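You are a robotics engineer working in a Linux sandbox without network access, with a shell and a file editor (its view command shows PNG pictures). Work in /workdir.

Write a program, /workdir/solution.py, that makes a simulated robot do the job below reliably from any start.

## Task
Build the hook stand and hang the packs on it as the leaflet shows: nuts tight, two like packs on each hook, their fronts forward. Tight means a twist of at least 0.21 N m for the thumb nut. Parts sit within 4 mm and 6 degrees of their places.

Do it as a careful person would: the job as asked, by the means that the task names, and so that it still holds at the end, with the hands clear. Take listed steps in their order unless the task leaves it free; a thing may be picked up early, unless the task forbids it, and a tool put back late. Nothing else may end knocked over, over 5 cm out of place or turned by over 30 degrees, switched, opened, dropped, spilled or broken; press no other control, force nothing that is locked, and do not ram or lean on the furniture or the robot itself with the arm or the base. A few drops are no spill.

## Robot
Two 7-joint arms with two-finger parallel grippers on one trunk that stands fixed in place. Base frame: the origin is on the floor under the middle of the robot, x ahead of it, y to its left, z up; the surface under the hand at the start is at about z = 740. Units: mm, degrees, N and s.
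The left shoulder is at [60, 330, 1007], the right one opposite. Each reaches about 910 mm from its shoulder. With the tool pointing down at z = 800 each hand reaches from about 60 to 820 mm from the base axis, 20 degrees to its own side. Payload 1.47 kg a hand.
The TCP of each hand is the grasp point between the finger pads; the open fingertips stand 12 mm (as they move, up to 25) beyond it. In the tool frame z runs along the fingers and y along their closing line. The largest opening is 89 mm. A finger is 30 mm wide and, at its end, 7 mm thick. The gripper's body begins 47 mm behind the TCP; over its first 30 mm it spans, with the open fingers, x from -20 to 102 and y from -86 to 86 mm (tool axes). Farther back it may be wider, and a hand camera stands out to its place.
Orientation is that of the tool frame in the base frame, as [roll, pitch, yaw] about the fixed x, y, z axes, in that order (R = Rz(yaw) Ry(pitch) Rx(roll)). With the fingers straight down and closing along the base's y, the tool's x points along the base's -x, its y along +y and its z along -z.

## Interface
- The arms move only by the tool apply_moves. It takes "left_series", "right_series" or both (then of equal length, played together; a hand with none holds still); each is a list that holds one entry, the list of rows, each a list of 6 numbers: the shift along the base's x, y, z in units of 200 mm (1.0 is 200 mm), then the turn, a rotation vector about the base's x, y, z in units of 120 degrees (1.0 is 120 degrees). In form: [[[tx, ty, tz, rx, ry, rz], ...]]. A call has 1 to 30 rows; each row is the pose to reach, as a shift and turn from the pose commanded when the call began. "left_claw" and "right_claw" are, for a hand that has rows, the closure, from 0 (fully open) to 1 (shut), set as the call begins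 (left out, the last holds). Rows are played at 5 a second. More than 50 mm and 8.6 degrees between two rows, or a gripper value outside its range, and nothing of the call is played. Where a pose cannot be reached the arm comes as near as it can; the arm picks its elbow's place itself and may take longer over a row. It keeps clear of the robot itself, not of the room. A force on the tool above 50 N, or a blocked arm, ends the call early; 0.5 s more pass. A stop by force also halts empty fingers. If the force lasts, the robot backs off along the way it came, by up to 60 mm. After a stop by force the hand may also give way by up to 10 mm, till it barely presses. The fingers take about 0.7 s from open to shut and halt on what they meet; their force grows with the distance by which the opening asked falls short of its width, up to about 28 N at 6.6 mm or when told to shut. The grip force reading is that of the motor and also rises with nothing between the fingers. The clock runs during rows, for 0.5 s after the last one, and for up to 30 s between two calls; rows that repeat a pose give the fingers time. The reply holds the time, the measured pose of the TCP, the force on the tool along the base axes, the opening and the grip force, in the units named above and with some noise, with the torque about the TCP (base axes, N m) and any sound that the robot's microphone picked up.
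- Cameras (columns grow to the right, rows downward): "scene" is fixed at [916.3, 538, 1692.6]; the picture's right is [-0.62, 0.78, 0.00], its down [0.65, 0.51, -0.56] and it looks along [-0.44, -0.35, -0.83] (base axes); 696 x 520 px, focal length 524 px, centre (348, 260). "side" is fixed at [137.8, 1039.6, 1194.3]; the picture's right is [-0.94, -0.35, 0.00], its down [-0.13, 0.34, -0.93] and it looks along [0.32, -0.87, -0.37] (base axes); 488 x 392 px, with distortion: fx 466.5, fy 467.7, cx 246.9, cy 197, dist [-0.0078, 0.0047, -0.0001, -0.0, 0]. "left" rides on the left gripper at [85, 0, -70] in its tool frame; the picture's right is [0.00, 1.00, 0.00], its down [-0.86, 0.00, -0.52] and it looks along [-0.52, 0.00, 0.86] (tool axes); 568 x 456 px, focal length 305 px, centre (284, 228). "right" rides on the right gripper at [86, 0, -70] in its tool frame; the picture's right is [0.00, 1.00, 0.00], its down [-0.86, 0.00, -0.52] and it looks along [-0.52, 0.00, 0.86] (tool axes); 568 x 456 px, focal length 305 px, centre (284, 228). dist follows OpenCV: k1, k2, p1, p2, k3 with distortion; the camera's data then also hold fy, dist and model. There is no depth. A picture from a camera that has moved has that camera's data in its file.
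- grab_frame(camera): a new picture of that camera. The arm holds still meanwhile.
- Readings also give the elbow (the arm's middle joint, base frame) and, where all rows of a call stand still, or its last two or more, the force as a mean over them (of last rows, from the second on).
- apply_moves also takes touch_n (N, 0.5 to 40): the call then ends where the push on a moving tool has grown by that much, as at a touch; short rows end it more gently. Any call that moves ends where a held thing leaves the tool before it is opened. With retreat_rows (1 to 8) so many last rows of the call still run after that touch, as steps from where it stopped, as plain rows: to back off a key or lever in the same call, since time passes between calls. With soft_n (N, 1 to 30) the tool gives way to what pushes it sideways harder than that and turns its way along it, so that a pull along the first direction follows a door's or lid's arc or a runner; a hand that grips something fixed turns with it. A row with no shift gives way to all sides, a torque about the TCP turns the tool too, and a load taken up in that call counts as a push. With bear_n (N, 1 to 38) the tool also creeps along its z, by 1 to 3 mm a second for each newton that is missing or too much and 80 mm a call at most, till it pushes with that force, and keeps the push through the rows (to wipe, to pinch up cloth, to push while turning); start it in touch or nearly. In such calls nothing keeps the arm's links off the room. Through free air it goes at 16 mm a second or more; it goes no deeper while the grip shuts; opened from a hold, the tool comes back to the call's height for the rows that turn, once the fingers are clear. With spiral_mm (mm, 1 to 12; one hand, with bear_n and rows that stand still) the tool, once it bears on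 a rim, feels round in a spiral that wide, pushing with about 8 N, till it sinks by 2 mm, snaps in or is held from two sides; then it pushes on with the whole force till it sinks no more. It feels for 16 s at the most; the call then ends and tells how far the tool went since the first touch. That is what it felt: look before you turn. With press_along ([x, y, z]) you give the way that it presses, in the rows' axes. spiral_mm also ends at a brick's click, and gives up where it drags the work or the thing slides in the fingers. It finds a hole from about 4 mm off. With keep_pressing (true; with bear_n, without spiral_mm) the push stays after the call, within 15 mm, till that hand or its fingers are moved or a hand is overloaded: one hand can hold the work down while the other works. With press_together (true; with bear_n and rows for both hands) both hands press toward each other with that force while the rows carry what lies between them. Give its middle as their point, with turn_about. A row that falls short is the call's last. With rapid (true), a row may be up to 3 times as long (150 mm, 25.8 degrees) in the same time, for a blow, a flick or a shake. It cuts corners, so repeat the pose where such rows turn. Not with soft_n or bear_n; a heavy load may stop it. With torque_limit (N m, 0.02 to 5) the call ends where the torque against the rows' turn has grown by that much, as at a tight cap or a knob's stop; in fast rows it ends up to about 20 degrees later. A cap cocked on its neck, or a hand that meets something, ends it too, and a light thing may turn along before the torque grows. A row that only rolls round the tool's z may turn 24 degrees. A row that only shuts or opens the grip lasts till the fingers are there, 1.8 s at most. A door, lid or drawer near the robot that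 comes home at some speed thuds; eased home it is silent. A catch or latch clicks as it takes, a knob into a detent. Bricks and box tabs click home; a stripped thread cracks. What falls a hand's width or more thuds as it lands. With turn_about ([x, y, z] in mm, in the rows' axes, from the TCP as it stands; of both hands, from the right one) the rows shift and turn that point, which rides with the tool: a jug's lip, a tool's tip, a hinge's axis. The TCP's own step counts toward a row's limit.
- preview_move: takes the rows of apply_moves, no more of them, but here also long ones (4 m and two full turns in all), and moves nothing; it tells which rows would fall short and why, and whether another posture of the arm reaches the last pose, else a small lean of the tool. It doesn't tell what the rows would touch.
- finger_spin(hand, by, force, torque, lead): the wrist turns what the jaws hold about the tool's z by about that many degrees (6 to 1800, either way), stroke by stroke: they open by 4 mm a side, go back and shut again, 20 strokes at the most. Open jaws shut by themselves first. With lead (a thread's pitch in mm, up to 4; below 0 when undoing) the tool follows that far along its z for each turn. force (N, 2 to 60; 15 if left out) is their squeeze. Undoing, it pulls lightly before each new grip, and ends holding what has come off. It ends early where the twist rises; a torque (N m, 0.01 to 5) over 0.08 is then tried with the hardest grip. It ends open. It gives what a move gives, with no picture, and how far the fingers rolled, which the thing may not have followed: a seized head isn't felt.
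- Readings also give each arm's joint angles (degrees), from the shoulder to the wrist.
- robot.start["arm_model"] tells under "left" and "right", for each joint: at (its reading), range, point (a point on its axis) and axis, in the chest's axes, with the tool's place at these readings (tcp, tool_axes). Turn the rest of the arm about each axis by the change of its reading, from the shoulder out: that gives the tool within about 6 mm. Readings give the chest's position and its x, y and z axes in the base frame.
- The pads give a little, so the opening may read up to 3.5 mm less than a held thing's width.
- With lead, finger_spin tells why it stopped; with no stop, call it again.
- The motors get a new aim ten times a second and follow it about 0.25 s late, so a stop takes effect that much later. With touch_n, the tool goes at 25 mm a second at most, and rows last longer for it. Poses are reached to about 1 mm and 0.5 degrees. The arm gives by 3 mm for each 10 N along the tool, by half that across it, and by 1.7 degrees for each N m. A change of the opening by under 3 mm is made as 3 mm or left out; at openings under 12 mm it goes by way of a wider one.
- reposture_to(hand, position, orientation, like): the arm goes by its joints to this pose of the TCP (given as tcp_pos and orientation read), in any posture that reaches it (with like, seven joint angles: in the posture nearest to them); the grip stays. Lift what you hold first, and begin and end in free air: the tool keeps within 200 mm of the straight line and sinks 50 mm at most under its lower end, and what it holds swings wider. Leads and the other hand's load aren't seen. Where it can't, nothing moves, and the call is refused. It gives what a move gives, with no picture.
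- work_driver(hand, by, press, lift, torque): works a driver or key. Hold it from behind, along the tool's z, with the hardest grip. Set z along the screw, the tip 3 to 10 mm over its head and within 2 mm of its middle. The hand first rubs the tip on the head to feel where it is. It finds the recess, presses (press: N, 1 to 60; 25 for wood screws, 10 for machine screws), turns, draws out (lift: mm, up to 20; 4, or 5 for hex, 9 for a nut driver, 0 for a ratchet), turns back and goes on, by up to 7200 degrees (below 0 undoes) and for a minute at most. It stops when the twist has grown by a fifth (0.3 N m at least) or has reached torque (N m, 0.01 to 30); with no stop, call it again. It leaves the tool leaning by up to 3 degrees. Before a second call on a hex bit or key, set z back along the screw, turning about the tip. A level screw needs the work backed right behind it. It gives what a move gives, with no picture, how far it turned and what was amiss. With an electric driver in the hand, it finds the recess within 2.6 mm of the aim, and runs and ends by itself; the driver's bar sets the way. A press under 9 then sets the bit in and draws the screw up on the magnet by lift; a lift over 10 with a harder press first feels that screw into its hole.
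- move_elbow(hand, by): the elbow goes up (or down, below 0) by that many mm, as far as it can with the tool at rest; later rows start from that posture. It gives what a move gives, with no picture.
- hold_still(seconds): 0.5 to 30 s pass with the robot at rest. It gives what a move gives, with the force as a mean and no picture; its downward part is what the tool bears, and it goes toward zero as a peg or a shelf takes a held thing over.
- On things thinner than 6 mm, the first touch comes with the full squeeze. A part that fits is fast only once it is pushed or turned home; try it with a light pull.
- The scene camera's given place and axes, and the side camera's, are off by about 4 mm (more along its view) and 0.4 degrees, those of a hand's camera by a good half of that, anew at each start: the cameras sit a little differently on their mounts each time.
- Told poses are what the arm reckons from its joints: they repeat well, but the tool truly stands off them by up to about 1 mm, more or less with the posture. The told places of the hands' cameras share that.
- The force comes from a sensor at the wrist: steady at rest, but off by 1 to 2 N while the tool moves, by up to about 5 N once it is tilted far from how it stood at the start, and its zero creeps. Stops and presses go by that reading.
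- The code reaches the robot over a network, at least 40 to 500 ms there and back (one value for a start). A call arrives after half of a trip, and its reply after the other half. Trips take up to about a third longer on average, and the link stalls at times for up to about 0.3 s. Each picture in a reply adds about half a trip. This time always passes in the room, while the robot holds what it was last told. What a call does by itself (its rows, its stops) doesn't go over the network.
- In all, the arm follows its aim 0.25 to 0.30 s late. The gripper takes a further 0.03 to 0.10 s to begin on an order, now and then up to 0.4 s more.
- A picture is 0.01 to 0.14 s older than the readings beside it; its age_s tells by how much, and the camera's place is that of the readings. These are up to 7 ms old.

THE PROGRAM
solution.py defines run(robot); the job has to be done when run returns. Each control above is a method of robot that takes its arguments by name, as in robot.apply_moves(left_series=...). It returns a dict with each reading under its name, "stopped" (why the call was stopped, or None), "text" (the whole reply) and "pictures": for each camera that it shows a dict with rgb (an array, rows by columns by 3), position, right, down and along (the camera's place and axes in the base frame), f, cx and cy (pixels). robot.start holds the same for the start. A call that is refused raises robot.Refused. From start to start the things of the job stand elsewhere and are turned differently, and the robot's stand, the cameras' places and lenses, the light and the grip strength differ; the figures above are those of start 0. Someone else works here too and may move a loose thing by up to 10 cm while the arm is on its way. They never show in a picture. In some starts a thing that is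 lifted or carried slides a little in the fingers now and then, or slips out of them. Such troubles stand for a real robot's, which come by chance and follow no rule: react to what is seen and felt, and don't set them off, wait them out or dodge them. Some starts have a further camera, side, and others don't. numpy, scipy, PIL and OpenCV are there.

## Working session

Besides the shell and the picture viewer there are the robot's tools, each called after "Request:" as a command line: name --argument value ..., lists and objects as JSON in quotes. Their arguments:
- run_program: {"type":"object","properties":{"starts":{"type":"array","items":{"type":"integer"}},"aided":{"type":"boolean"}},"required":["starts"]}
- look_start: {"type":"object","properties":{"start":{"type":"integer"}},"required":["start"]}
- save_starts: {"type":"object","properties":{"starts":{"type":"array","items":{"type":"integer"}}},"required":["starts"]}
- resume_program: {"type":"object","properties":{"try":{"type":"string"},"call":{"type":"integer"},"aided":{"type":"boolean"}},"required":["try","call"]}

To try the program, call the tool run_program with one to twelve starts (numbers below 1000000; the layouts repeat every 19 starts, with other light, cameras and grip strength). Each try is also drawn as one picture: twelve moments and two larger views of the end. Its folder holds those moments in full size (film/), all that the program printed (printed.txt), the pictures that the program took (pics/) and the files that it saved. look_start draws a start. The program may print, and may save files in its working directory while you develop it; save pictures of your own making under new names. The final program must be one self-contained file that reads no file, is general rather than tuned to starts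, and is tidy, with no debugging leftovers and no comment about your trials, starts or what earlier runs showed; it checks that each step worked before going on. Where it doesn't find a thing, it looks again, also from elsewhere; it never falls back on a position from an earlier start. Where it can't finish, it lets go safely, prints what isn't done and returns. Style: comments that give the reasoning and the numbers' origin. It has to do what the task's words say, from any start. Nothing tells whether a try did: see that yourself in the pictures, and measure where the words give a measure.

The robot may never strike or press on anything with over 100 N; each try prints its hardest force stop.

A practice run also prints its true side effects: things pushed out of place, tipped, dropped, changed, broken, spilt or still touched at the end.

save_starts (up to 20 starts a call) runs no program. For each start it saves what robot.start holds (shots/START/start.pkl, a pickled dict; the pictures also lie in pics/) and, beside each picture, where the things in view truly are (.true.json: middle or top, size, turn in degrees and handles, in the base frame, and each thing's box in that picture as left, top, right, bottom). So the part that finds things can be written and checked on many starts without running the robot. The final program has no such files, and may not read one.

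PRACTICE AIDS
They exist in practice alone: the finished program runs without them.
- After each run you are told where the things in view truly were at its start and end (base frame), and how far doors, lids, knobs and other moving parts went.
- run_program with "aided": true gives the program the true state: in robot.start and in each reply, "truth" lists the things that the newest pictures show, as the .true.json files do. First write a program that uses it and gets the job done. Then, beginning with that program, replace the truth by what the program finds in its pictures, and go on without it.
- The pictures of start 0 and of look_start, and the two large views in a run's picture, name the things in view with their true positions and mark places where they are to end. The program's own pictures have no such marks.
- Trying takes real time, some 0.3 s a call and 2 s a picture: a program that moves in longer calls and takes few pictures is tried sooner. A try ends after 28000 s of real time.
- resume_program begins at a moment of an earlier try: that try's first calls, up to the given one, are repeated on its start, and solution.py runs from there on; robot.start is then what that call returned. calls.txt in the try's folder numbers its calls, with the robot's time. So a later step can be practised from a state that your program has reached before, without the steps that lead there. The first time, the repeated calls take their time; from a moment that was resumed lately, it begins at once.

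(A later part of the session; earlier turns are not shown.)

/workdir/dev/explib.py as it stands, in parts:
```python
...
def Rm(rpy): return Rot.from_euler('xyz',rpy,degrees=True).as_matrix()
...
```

Request:
run_program --starts '[0]'

```text
start 0: the program ran to its end; ended at 200 s after 149 calls; force stops 0; side effects: none; picture: runs/004_start0/film.png
truly, at the start (base frame, mm): hook stand base middle [447.0, 38.0, 759.0], turned -94.0 degrees; square post middle [555.0, 450.0, 827.0], turned -90.0 degrees; square post middle [555.0, 380.0, 827.0], turned -90.0 degrees; crossbar middle [303.0, 8.0, 752.0], turned 83.0 degrees; saddle hook middle [393.0, 506.0, 756.0], turned 62.0 degrees; hair tie pack middle [525.0, -310.0, 789.0], turned -88.0 degrees; hair tie pack middle [579.0, -237.0, 789.0], turned -169.0 degrees; saddle hook middle [275.0, 373.0, 787.0], turned 128.0 degrees; hair clip pack middle [408.0, -336.0, 789.0], turned -56.0 degrees; hair clip pack middle [305.0, -235.0, 789.0], turned -17.0 degrees; saddle hook middle [615.0, 546.0, 756.0], turned -179.0 degrees; shower cap pack middle [380.0, -403.0, 789.0], turned 156.0 degrees; shower cap pack middle [618.0, 102.0, 789.0], turned -51.0 degrees; saddle hook middle [341.0, 254.0, 756.0], turned 88.0 degrees; hair net pack middle [657.0, -403.0, 789.0], turned 173.0 degrees; hair net pack middle [448.0, -199.0, 789.0], turned -28.0 degrees
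truly, at the end (base frame, mm): hook stand base middle [447.0, 38.0, 759.0], turned -94.0 degrees; square post middle [555.0, 450.0, 827.0], turned -90.0 degrees; square post middle [555.0, 380.0, 827.0], turned -90.0 degrees; crossbar middle [303.0, 8.0, 752.0], turned 83.0 degrees; saddle hook middle [393.0, 506.0, 756.0], turned 62.0 degrees; hair tie pack middle [525.0, -310.0, 789.0], turned -88.0 degrees; hair tie pack middle [579.0, -237.0, 789.0], turned -169.0 degrees; saddle hook middle [275.0, 373.0, 787.0], turned 128.0 degrees; hair clip pack middle [408.0, -336.0, 789.0], turned -56.0 degrees; hair clip pack middle [305.0, -235.0, 789.0], turned -17.0 degrees; saddle hook middle [615.0, 546.0, 756.0], turned -179.0 degrees; shower cap pack middle [380.0, -403.0, 789.0], turned 156.0 degrees; shower cap pack middle [618.0, 102.0, 789.0], turned -51.0 degrees; saddle hook middle [341.0, 254.0, 756.0], turned 88.0 degrees; hair net pack middle [657.0, -403.0, 789.0], turned 173.0 degrees; hair net pack middle [448.0, -199.0, 789.0], turned -28.0 degrees
t: 9.5
left_tcp_pos: [419.6, 200.0, 999.8]
left_orientation: [-179.9, -0.2, -179.9]
left_wrist_force: [-0.2, 0.4, -0.2]
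left_wrist_torque: [-0.06, -0.02, 0.0]
left_opening: 88.9
left_grasp_force: 0.1
left_joint angles: [20.2, -17.8, -0.4, 129.6, 0.0, 68.4, -160.0]
left_elbow: [22.8, 343.9, 1301.9]
right_tcp_pos: [399.8, -400.4, 1049.9]
right_orientation: [-180.0, 0.1, 179.9]
right_wrist_force: [0.0, 0.0, 0.0]
right_wrist_torque: [0.0, 0.01, 0.02]
right_opening: 88.9
right_grasp_force: 0.1
right_joint angles: [29.8, -31.7, -32.1, 127.5, -16.4, 80.5, -175.5]
right_elbow: [-27.1, -412.1, 1279.9]
chest position: [0.2, 0.1, 1007.1]
chest axes: [[1.0, 0.0, 0.0], [0.0, 1.0, 0.0], [0.0, 0.0, 1.0]]
{'stopped': None, 'text': 'left hand would fall short: row 2, 3 (row 2: joint 7 at its end (1 is at the shoulder); short by 481.0 mm and 0.0 degrees; another posture of the arm reaches the last pose)', 'left hand would fall short': 'row 2, 3 (row 2: joint 7 at its end (1 is at the shoulder); short by 481.0 mm and 0.0 degrees; another posture of the arm reaches the last pose)', 'pictures': {}}
```

```bash
cd /workdir; ls runs/*; cat runs/004*/printed.txt | cut -c1-900
```

```text
runs/002_start1:
pics

runs/003_start0:
calls.txt
film
film.png
pics
printed.txt
solution.py

runs/004_start0:
calls.txt
exp1.pkl
film
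film.png
pics
printed.txt
solution.py
t: 9.5
left_tcp_pos: [419.6, 200.0, 999.8]
left_orientation: [-179.9, -0.2, -179.9]
left_wrist_force: [-0.2, 0.4, -0.2]
left_wrist_torque: [-0.06, -0.02, 0.0]
left_opening: 88.9
left_grasp_force: 0.1
left_joint angles: [20.2, -17.8, -0.4, 129.6, 0.0, 68.4, -160.0]
left_elbow: [22.8, 343.9, 1301.9]
right_tcp_pos: [399.8, -400.4, 1049.9]
right_orientation: [-180.0, 0.1, 179.9]
right_wrist_force: [0.0, 0.0, 0.0]
right_wrist_torque: [0.0, 0.01, 0.02]
right_opening: 88.9
right_grasp_force: 0.1
right_joint angles: [29.8, -31.7, -32.1, 127.5, -16.4, 80.5, -175.5]
right_elbow: [-27.1, -412.1, 1279.9]
chest position: [0.2, 0.1, 1007.1]
chest axes: [[1.0, 0.0, 0.0], [0.0, 1.0, 0.0], [0.0, 0.0, 1.0]]
{'stopped': None, 'text': 'left hand would fall short: row 2, 3 (row 2: joint 7 at its end (1 is at the shoulder); short by 481.0 mm and 0.0 degrees; another posture of the arm reaches the last pose)', 'left hand would fall short': 'row 2, 3 (row 2: joint 7 at its end (1 is at the shoulder); short by 481.0 mm and 0.0 degrees; another posture of the arm reaches the last pose)', 'pictures': {}}
```

```bash
cd /workdir; cp runs/004_start0/exp1.pkl dev/; cat > dev/vw.py <<'E'
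import cv2,numpy as np,pickle
def gam(im,g=0.6): return (255*(im/255.)**g).astype(np.uint8)
def proj(pic,P):
    d=np.asarray(P,float)-pic['position']; z=d@pic['along']
    return np.stack([pic['cx']+pic['f']*(d@pic['right'])/z,pic['cy']+pic['f']*(d@pic['down'])/z],-1)
def tile(ims,cols,out='/tmp/a.png'):
    h=max(i.shape[0] for i in ims); w=max(i.shape[1] for i in ims)
    ims=[cv2.copyMakeBorder(i,0,h-i.shape[0],0,w-i.shape[1],0) for i in ims]
    while len(ims)%cols: ims.append(ims[0]*0)
    cv2.imwrite(out,np.vstack([np.hstack(ims[i:i+cols]) for i in range(0,len(ims),cols)])[:,:,::-1])
def crop(pic,c,half,sc,label='',g=0.55,rot=True):
    u,v=c
    M=np.array([[sc,0,-sc*(u-half)],[0,sc,-sc*(v-half)]],float)
    im=cv2.warpAffine(gam(pic['rgb'],g),M,(int(2*half*sc),int(2*half*sc)),flags=cv2.INTER_CUBIC)
    if rot: im=im[::-1,::-1].copy()
    cv2.putText(im,label,(4,16),0,.5,(255,255,0),1)
    return im
E
python3 - <<'E'
import sys; sys.path.insert(0,'dev')
from vw import *
log=pickle.load(open('dev/exp1.pkl','rb'))
print([(i,l['tag']) for i,l in enumerate(log)])
ims=[crop(l['pic'],(284,228),110,1.8,f"{i}") for i,l in enumerate(log) if l['tag'] in('hook','hookup','post')]
tile(ims,5)
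E
```

```text
[(0, 'base'), (1, 'base'), (2, 'base'), (3, 'base'), (4, 'base'), (5, 'base'), (6, 'base'), (7, 'socket'), (8, 'socket'), (9, 'socket'), (10, 'socket'), (11, 'socket'), (12, 'bar'), (13, 'bar'), (14, 'bar'), (15, 'bar'), (16, 'bar'), (17, 'hookup'), (18, 'hookup'), (19, 'hookup'), (20, 'hookup'), (21, 'hookup'), (22, 'hook'), (23, 'hook'), (24, 'hook'), (25, 'hook'), (26, 'hook'), (27, 'post'), (28, 'post'), (29, 'post'), (30, 'post'), (31, 'post'), (32, 'base'), (33, 'base'), (34, 'base'), (35, 'base'), (36, 'base'), (37, 'base'), (38, 'base'), (39, 'pack'), (40, 'pack'), (41, 'pack'), (42, 'pack'), (43, 'pack'), (44, 'leaf'), (45, 'leaf')]
```

View /tmp/a.png

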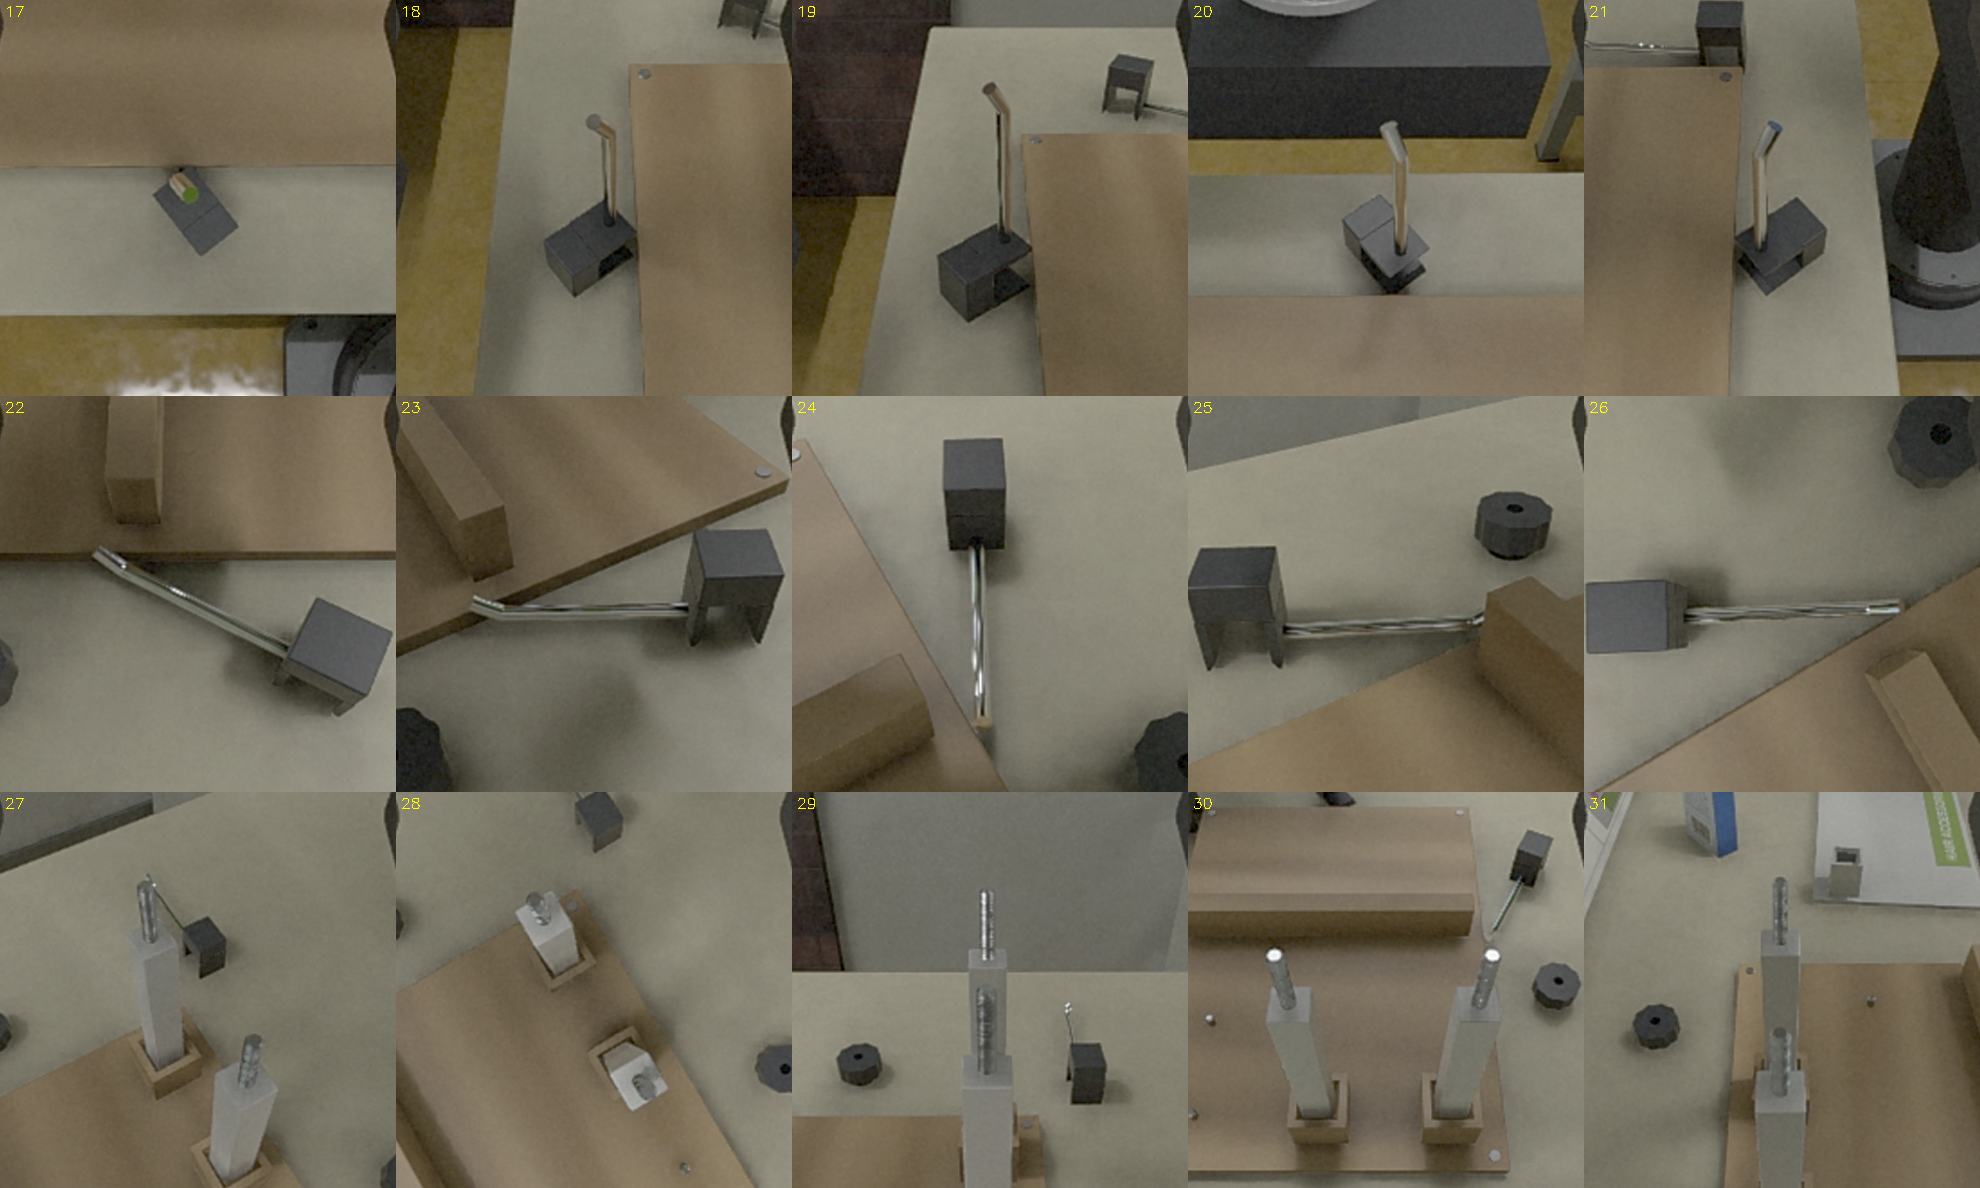

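```bash
cd /workdir; python3 - <<'E'
import sys; sys.path.insert(0,'dev')
from vw import *
log=pickle.load(open('dev/exp1.pkl','rb'))
ims=[crop(log[i]['pic'],(284,228),100,2,f"{i}") for i in (7,9,10,11,12,13,14,39,40,41,42,43)]
a=crop(log[45]['pic'],(284,228),160,2.5,"45")
tile(ims,3); b=cv2.imread('/tmp/a.png')[:,:,::-1]
tile([b,np.vstack([a,crop(log[16]['pic'],(284,228),228,800/456,"16")])],2)
im=cv2.imread('/tmp/a.png')[:,:2000]; cv2.imwrite('/tmp/a.png',im)
E
```

```text
(no output)
```

View /tmp/a.png

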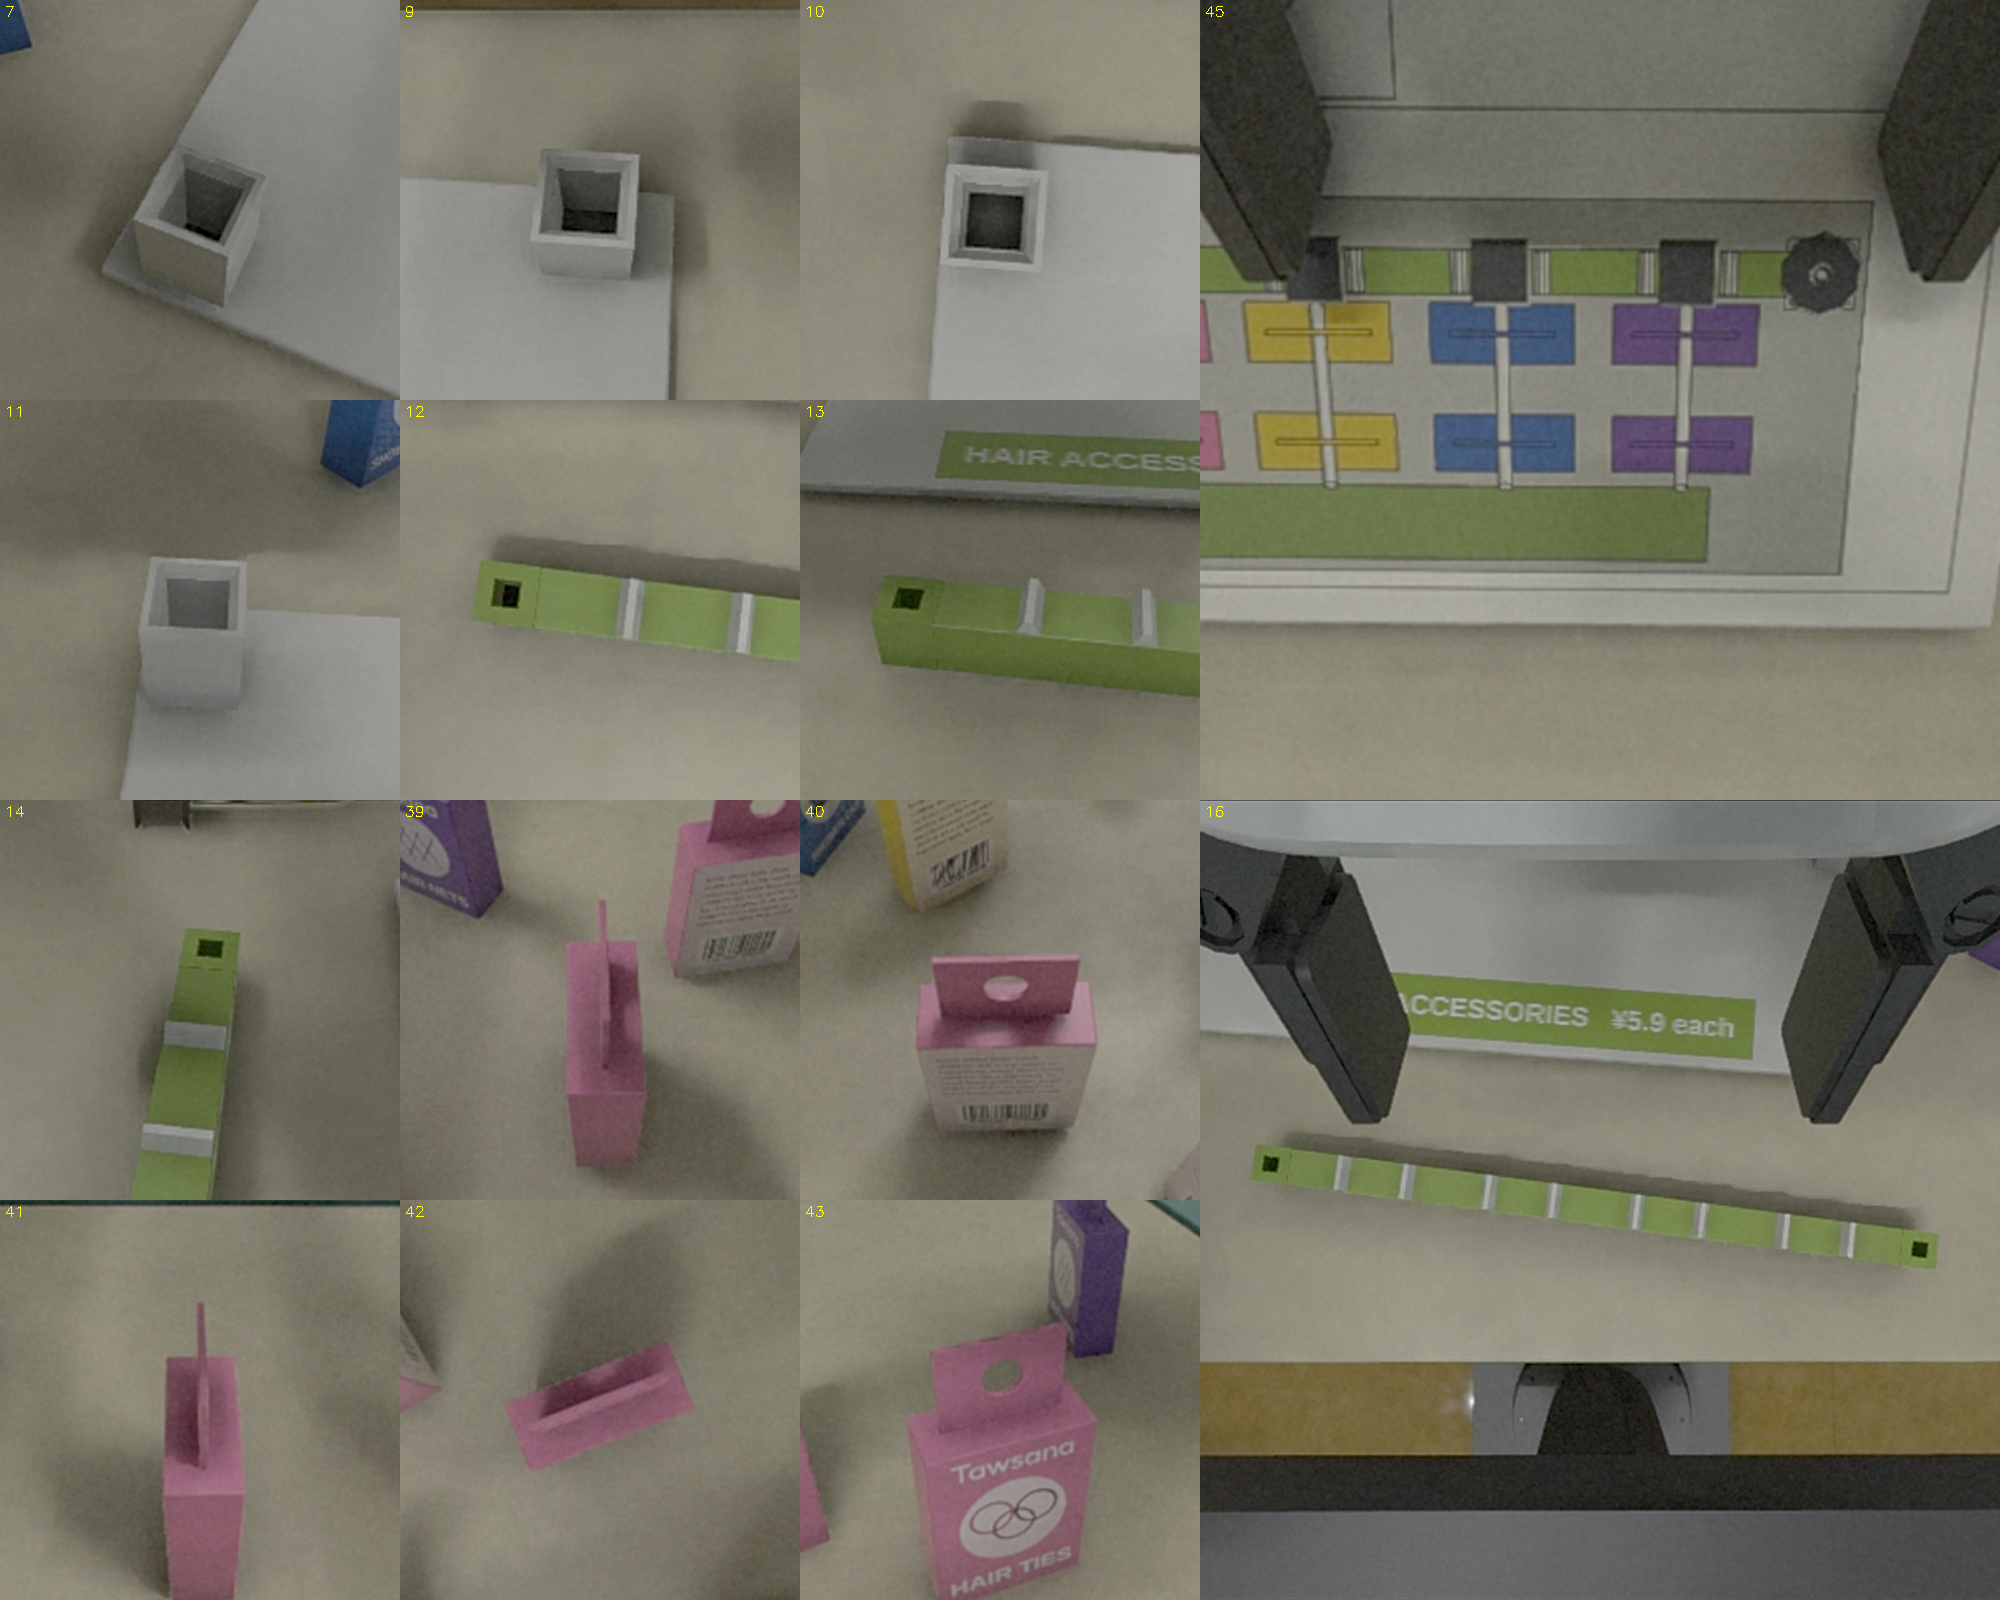

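```bash
cd /workdir; python3 - <<'E'
import sys; sys.path.insert(0,'dev')
from vw import *
from explib import *
ims=[]
for s in range(19):
    d=pickle.load(open(f'shots/{s}/start.pkl','rb'))
    o=f'{s} '
    for h in('left','right'):
        p=d['pictures'][h]; R=Rm(d[h+'_orientation']); t=R.T@(p['position']-d[h+'_tcp_pos'])
        o+=f"| {t.round(1)} {(R.T@p['along']).round(3)} f{p['f']} {p['cx']},{p['cy']} {p['rgb'].shape[:2]} {'dist' in p} op{d[h+'_opening']} med{np.median(p['rgb'][:300].reshape(-1,3),0)}"
    print(o, 'dist' in d['pictures']['scene'])
    ims.append(cv2.resize(gam(d['pictures']['right']['rgb'],1)[::-1,::-1],None,fx=.7,fy=.7,interpolation=cv2.INTER_AREA))
tile(ims,5)
E
```

```text
0 | [ 84.6   0.1 -68.8] [-0.518 -0.001  0.855] f304.8 284.0,228.0 (456, 568) False op88.9 med[88. 78. 58.]| [ 85.5   0.  -69.8] [-0.518 -0.002  0.855] f304.8 284.0,228.0 (456, 568) False op88.9 med[77. 73. 58.] False
1 | [ 85.   -0.8 -69.4] [-0.516  0.001  0.857] f304.8 284.0,228.0 (456, 568) False op88.8 med[77. 69. 49.]| [ 85.9  -0.2 -70.1] [-0.517  0.001  0.856] f304.8 284.0,228.0 (456, 568) False op88.8 med[76. 72. 54.] False
2 | [ 85.7  -0.7 -69.7] [-0.516  0.001  0.856] f304.8 284.0,228.0 (456, 568) False op88.8 med[80. 78. 63.]| [ 85.7   0.  -70.2] [-0.517  0.002  0.856] f304.8 284.0,228.0 (456, 568) False op88.8 med[93. 93. 77.] False
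3 | [ 86.2   0.9 -69. ] [-0.516  0.001  0.856] f304.8 284.0,228.0 (456, 568) False op88.8 med[58. 51. 38.]| [ 85.2   0.2 -70. ] [-0.517  0.001  0.856] f304.8 284.0,228.0 (456, 568) False op88.8 med[78. 78. 65.] False
4 | [ 84.8   0.5 -68.9] [-0.517 -0.     0.856] f304.8 284.0,228.0 (456, 568) False op88.8 med[63. 53. 33.]| [ 85.7  -0.4 -69.7] [-0.517 -0.     0.856] f304.8 284.0,228.0 (456, 568) False op88.8 med[58. 54. 27.] False
5 | [ 84.7   0.2 -69.2] [-0.517  0.001  0.856] f304.8 284.0,228.0 (456, 568) False op88.8 med[65. 67. 54.]| [ 86.1  -0.3 -70.2] [-0.517  0.     0.856] f304.8 284.0,228.0 (456, 568) False op88.8 med[90. 88. 72.] False
6 | [ 86.3  -0.2 -69.6] [-0.518 -0.001  0.856] f304.8 284.0,228.0 (456, 568) False op88.8 med[68. 64. 50.]| [ 85.6   0.1 -70. ] [-0.517  0.     0.856] f304.8 284.0,228.0 (456, 568) False op88.8 med[86. 84. 74.] False
7 | [ 85.2  -0.4 -69.1] [-0.517 -0.001  0.856] f304.8 284.0,228.0 (456, 568) False op88.9 med[74. 68. 53.]| [ 85.8   0.1 -70.1] [-0.517  0.     0.856] f304.8 284.0,228.0 (456, 568) False op88.9 med[78. 74. 60.] False
8 | [ 86.8   0.2 -69.1] [-0.518 -0.     0.855] f304.8 284.0,228.0 (456, 568) False op88.7 med[88. 86. 69.]| [ 85.5   0.3 -70. ] [-0.518  0.     0.855] f304.8 284.0,228.0 (456, 568) False op88.7 med[101.  93.  75.] False
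9 | [ 84.8  -0.3 -69.1] [-0.517 -0.003  0.856] f304.8 284.0,228.0 (456, 568) False op88.7 med[88. 81. 63.]| [ 85.9  -0.1 -70. ] [-0.518 -0.003  0.856] f304.8 284.0,228.0 (456, 568) False op88.7 med[94. 85. 68.] False
10 | [ 86.5  -0.7 -69.2] [-0.517  0.002  0.856] f304.8 284.0,228.0 (456, 568) False op88.9 med[110.  98.  72.]| [ 85.9   0.2 -70. ] [-0.518  0.001  0.856] f304.8 284.0,228.0 (456, 568) False op88.9 med[99. 94. 72.] False
11 | [ 86.2   0.4 -69.3] [-0.517 -0.     0.856] f304.8 284.0,228.0 (456, 568) False op88.8 med[93. 88. 68.]| [ 85.4   0.  -70.1] [-0.517 -0.     0.856] f304.8 284.0,228.0 (456, 568) False op88.8 med[103.  99.  79.] False
12 | [ 84.2   0.2 -68.9] [-0.518  0.     0.855] f304.8 284.0,228.0 (456, 568) False op88.8 med[79. 79. 58.]| [ 86.1   0.1 -69.8] [-0.519  0.     0.855] f304.8 284.0,228.0 (456, 568) False op88.8 med[76. 72. 55.] False
13 | [ 86.7  -0.6 -69.4] [-0.517 -0.001  0.856] f304.8 284.0,228.0 (456, 568) False op88.7 med[94. 93. 73.]| [ 85.7   0.2 -69.9] [-0.517 -0.001  0.856] f304.8 284.0,228.0 (456, 568) False op88.7 med[105.  96.  76.] False
14 | [ 84.9  -0.7 -69.6] [-0.517  0.     0.856] f304.8 284.0,228.0 (456, 568) False op88.8 med[82. 79. 64.]| [ 85.6  -0.1 -70.3] [-0.517  0.     0.856] f304.8 284.0,228.0 (456, 568) False op88.8 med[93. 92. 74.] False
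15 | [ 86.1   0.9 -69.4] [-0.516  0.001  0.856] f304.8 284.0,228.0 (456, 568) False op88.8 med[95. 89. 71.]| [ 85.4  -0.1 -69.8] [-0.518  0.001  0.856] f304.8 284.0,228.0 (456, 568) False op88.8 med[109. 105.  88.] False
16 | [ 85.1   0.2 -69.6] [-0.517 -0.     0.856] f304.8 284.0,228.0 (456, 568) False op88.8 med[87. 83. 64.]| [ 85.8  -0.4 -70.2] [-0.517  0.     0.856] f304.8 284.0,228.0 (456, 568) False op88.8 med[80. 79. 65.] False
17 | [ 85.6   0.7 -69.6] [-0.516 -0.001  0.856] f304.8 284.0,228.0 (456, 568) False op88.8 med[83. 77. 60.]| [ 85.6  -0.1 -69.8] [-0.517 -0.001  0.856] f304.8 284.0,228.0 (456, 568) False op88.8 med[90. 86. 68.] False
18 | [ 85.   -0.1 -69.4] [-0.517 -0.     0.856] f304.8 284.0,228.0 (456, 568) False op88.7 med[91. 78. 58.]| [ 85.6  -0.4 -69.9] [-0.517 -0.     0.856] f304.8 284.0,228.0 (456, 568) False op88.7 med[87. 85. 69.] False
```

View /tmp/a.png

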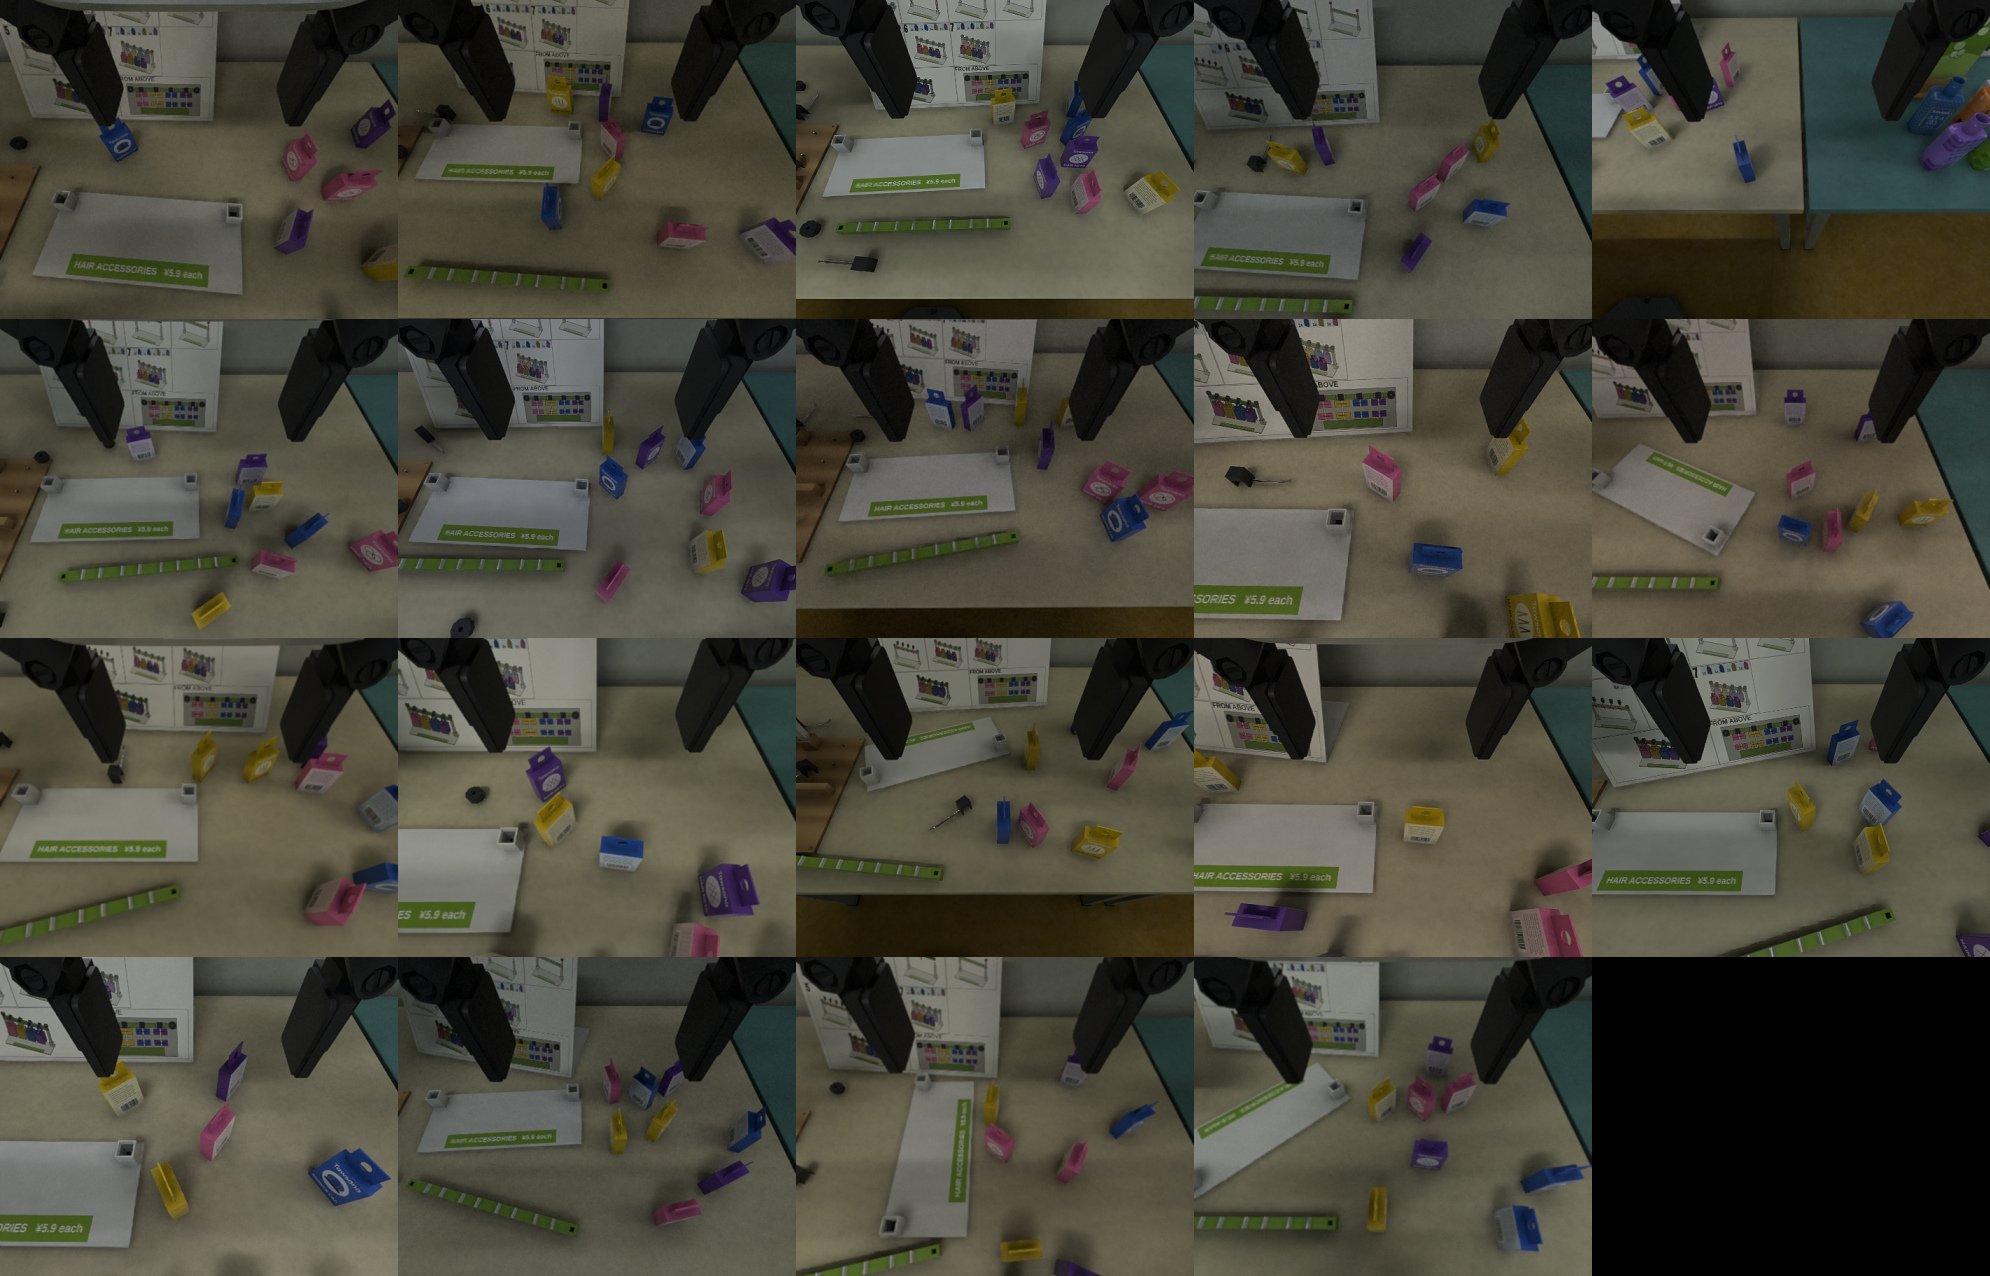

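```bash
cd /workdir; python3 - <<'E'
import sys; sys.path.insert(0,'dev')
from vw import *
from explib import *
log=pickle.load(open('dev/exp1.pkl','rb'))
for i,l in enumerate(log):
    if i%2 and i>12 and i<32: continue
    h=l['hand']; d=l['read']; p=l['pic']; R=Rm(d[h+'_orientation']); t=R.T@(p['position']-d[h+'_tcp_pos'])
    C=R.T@np.array([p['right'],p['down'],p['along']]).T
    N=np.array([[0,1,0],[-.856,0,-.517],[-.517,0,.856]]).T
    print(i,h[0],t.round(1),(p['position']-d[h+'_tcp_pos']-R@[85.6,0,-70]).round(1),Rot.from_matrix(C@N.T).as_rotvec(degrees=True).round(2),np.round(d[h+'_joint angles']).astype(int))
E
```

```text
0 l [ 84.5   0.1 -68.7] [ 1.1  0.1 -1.3] [ 0.09 -0.05  0.08] [  26   -9    9  139    2   50 -146]
1 l [ 84.3   0.4 -69.6] [ 1.   0.4 -0.9] [ 0.   -0.    0.12] [  21   18    4  103    9   82 -158]
2 l [ 84.7  -0.5 -68.8] [ 0.9  0.5 -1.2] [ 0.09 -0.04  0.04] [ 31   0   8 130   0  51 -82]
3 l [ 85.5  -0.6 -68.5] [ 0.5  0.3 -1.5] [0.04 0.01 0.09] [ 30   7   5 121  -1  53 -25]
4 l [ 86.   -0.  -68.7] [ 0.4  0.  -1.3] [-0.07 -0.01  0.12] [ 29   6   0 121   0  52  28]
5 l [ 85.9   0.8 -68.9] [ 0.8 -0.1 -1.1] [-0.06 -0.1   0.07] [ 28  -1  -2 130   0  51  85]
6 l [ 85.    0.3 -68.8] [ 0.4 -0.4 -1.2] [-0.04 -0.01  0.07] [ 26  -8   1 138   1  50 137]
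7 l [ 85.2   0.7 -68.5] [ 0.8 -0.1 -1.5] [-0.04 -0.11  0.09] [ 25  12  -6 126   2  41 127]
8 l [ 86.2  -0.  -69.1] [ 0.6  0.  -0.9] [-0.02  0.03  0.05] [ 14  11   6 129  -2  41  20]
9 l [ 84.9  -0.2 -68.5] [ 0.2  0.4 -1.6] [0.08 0.02 0.11] [ -2  11  16 131  11  37 -85]
10 l [ 84.2   0.3 -69.2] [ 0.9  0.3 -1.3] [-0.03 -0.07  0.09] [  -5   41   25   88   -8   82 -158]
11 l [ 84.6   0.4 -68.2] [ 1.3  0.4 -1.6] [ 0.11 -0.08  0.05] [  -8    8   27  137  -15   27 -149]
12 l [ 84.2   0.1 -69.5] [ 1.1  0.1 -1.1] [ 0.06 -0.02  0.08] [  -6   15   34  130    5   63 -155]
14 l [ 85.2  -0.8 -68.8] [ 0.8  0.6 -1.1] [0.09 0.04 0.03] [-29 -22  74 150  19  45 -62]
16 l [ 84.1   0.2 -69.2] [ 1.   0.2 -1.4] [ 0.05 -0.02  0.04] [  -7   19   51  115    5   73 -137]
18 l [ 85.3  -0.5 -68.6] [ 0.5  0.3 -1.4] [0.07 0.08 0.05] [  8 -52 -17 171 -16  61 -85]
20 l [ 86.2   0.  -68.8] [ 0.6 -0.  -1.3] [-0.04  0.01  0.05] [-10 -45   0 169   0  56 -11]
22 l [ 85.2   0.7 -68.8] [ 0.7 -0.2 -1.3] [-0.04 -0.02  0.09] [-51  -5  29 150 -13  31  79]
24 l [ 85.8  -0.4 -69.1] [ 0.4  0.3 -0.9] [-0.03  0.1   0.05] [-50  -2  22 146   1  36 -58]
26 l [ 84.6  -0.7 -69.1] [ 0.8  0.  -1.3] [ 0.04 -0.01  0.06] [ -45   21   10  116    8   69 -160]
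28 l [ 84.3  -0.7 -69.3] [ 1.   0.4 -1.3] [-0.01  0.05  0.12] [ -38   30   23   79    8   93 -136]
30 l [ 86.   -0.2 -69. ] [ 0.4  0.2 -1. ] [-0.06  0.06  0.07] [-22   9  13 106  -2  66  -8]
32 r [ 85.8   0.1 -69.7] [-0.2  0.1 -0.3] [ 0.09 -0.07  0.1 ] [  53   -1   -8  129    0   52 -135]
33 r [ 85.4  -0.2 -70.1] [ 0.2 -0.2 -0. ] [ 0.03 -0.09  0.04] [  41   25  -11   92   17   86 -154]
34 r [ 85.8   0.3 -70.2] [0.2 0.3 0.2] [ 0.01 -0.11  0.08] [ 59   9 -13 117   3  54 -76]
35 r [ 85.4  -0.1 -69.9] [-0.2 -0.2 -0.1] [-0.04 -0.02  0.04] [ 63  17 -23 108   8  57 -23]
36 r [ 85.5   0.3 -70.1] [-0.1 -0.3  0.1] [-0.06 -0.02  0.08] [ 67  16 -34 110  11  57  29]
37 r [ 85.9  -0.1 -70.3] [ 0.2 -0.2  0.3] [-0.04  0.09  0.11] [ 73   7 -40 121   6  54  90]
38 r [ 86.    0.1 -69.9] [-0.1 -0.4 -0.2] [0.05 0.06 0.09] [ 75   0 -40 127   0  52 124]
39 r [ 86.    0.3 -70. ] [-0.3 -0.4 -0.1] [0.04 0.04 0.08] [ 69  12 -69 125  14  52  81]
40 r [ 85.7   0.1 -70.3] [ 0.1 -0.1  0.3] [-0.02  0.06  0.01] [ 54   8 -53 124   8  51  -3]
41 r [ 85.6  -0.2 -69.6] [-0.2 -0.1 -0.4] [-0.02 -0.1   0.08] [ 50   8 -43 124  -6  52 -79]
42 r [ 85.7   0.  -70.4] [0.1 0.  0.4] [ 0.02 -0.03  0.09] [  18   35  -28   86   20   92 -174]
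43 r [ 85.7  -0.3 -70.1] [-0.2 -0.3  0. ] [ 0.07 -0.05  0.04] [  35  -10  -30  146  -30   26 -131]
44 r [ 85.8  -0.3 -69.9] [-0.1 -0.3 -0.1] [ 0.08 -0.06  0.07] [  35   61  -18   49   12   63 -158]
45 r [ 86.   -0.3 -69.8] [-0.3 -0.3 -0.3] [ 0.06 -0.03  0.02] [  37   58  -20   58   11   52 -157]
```

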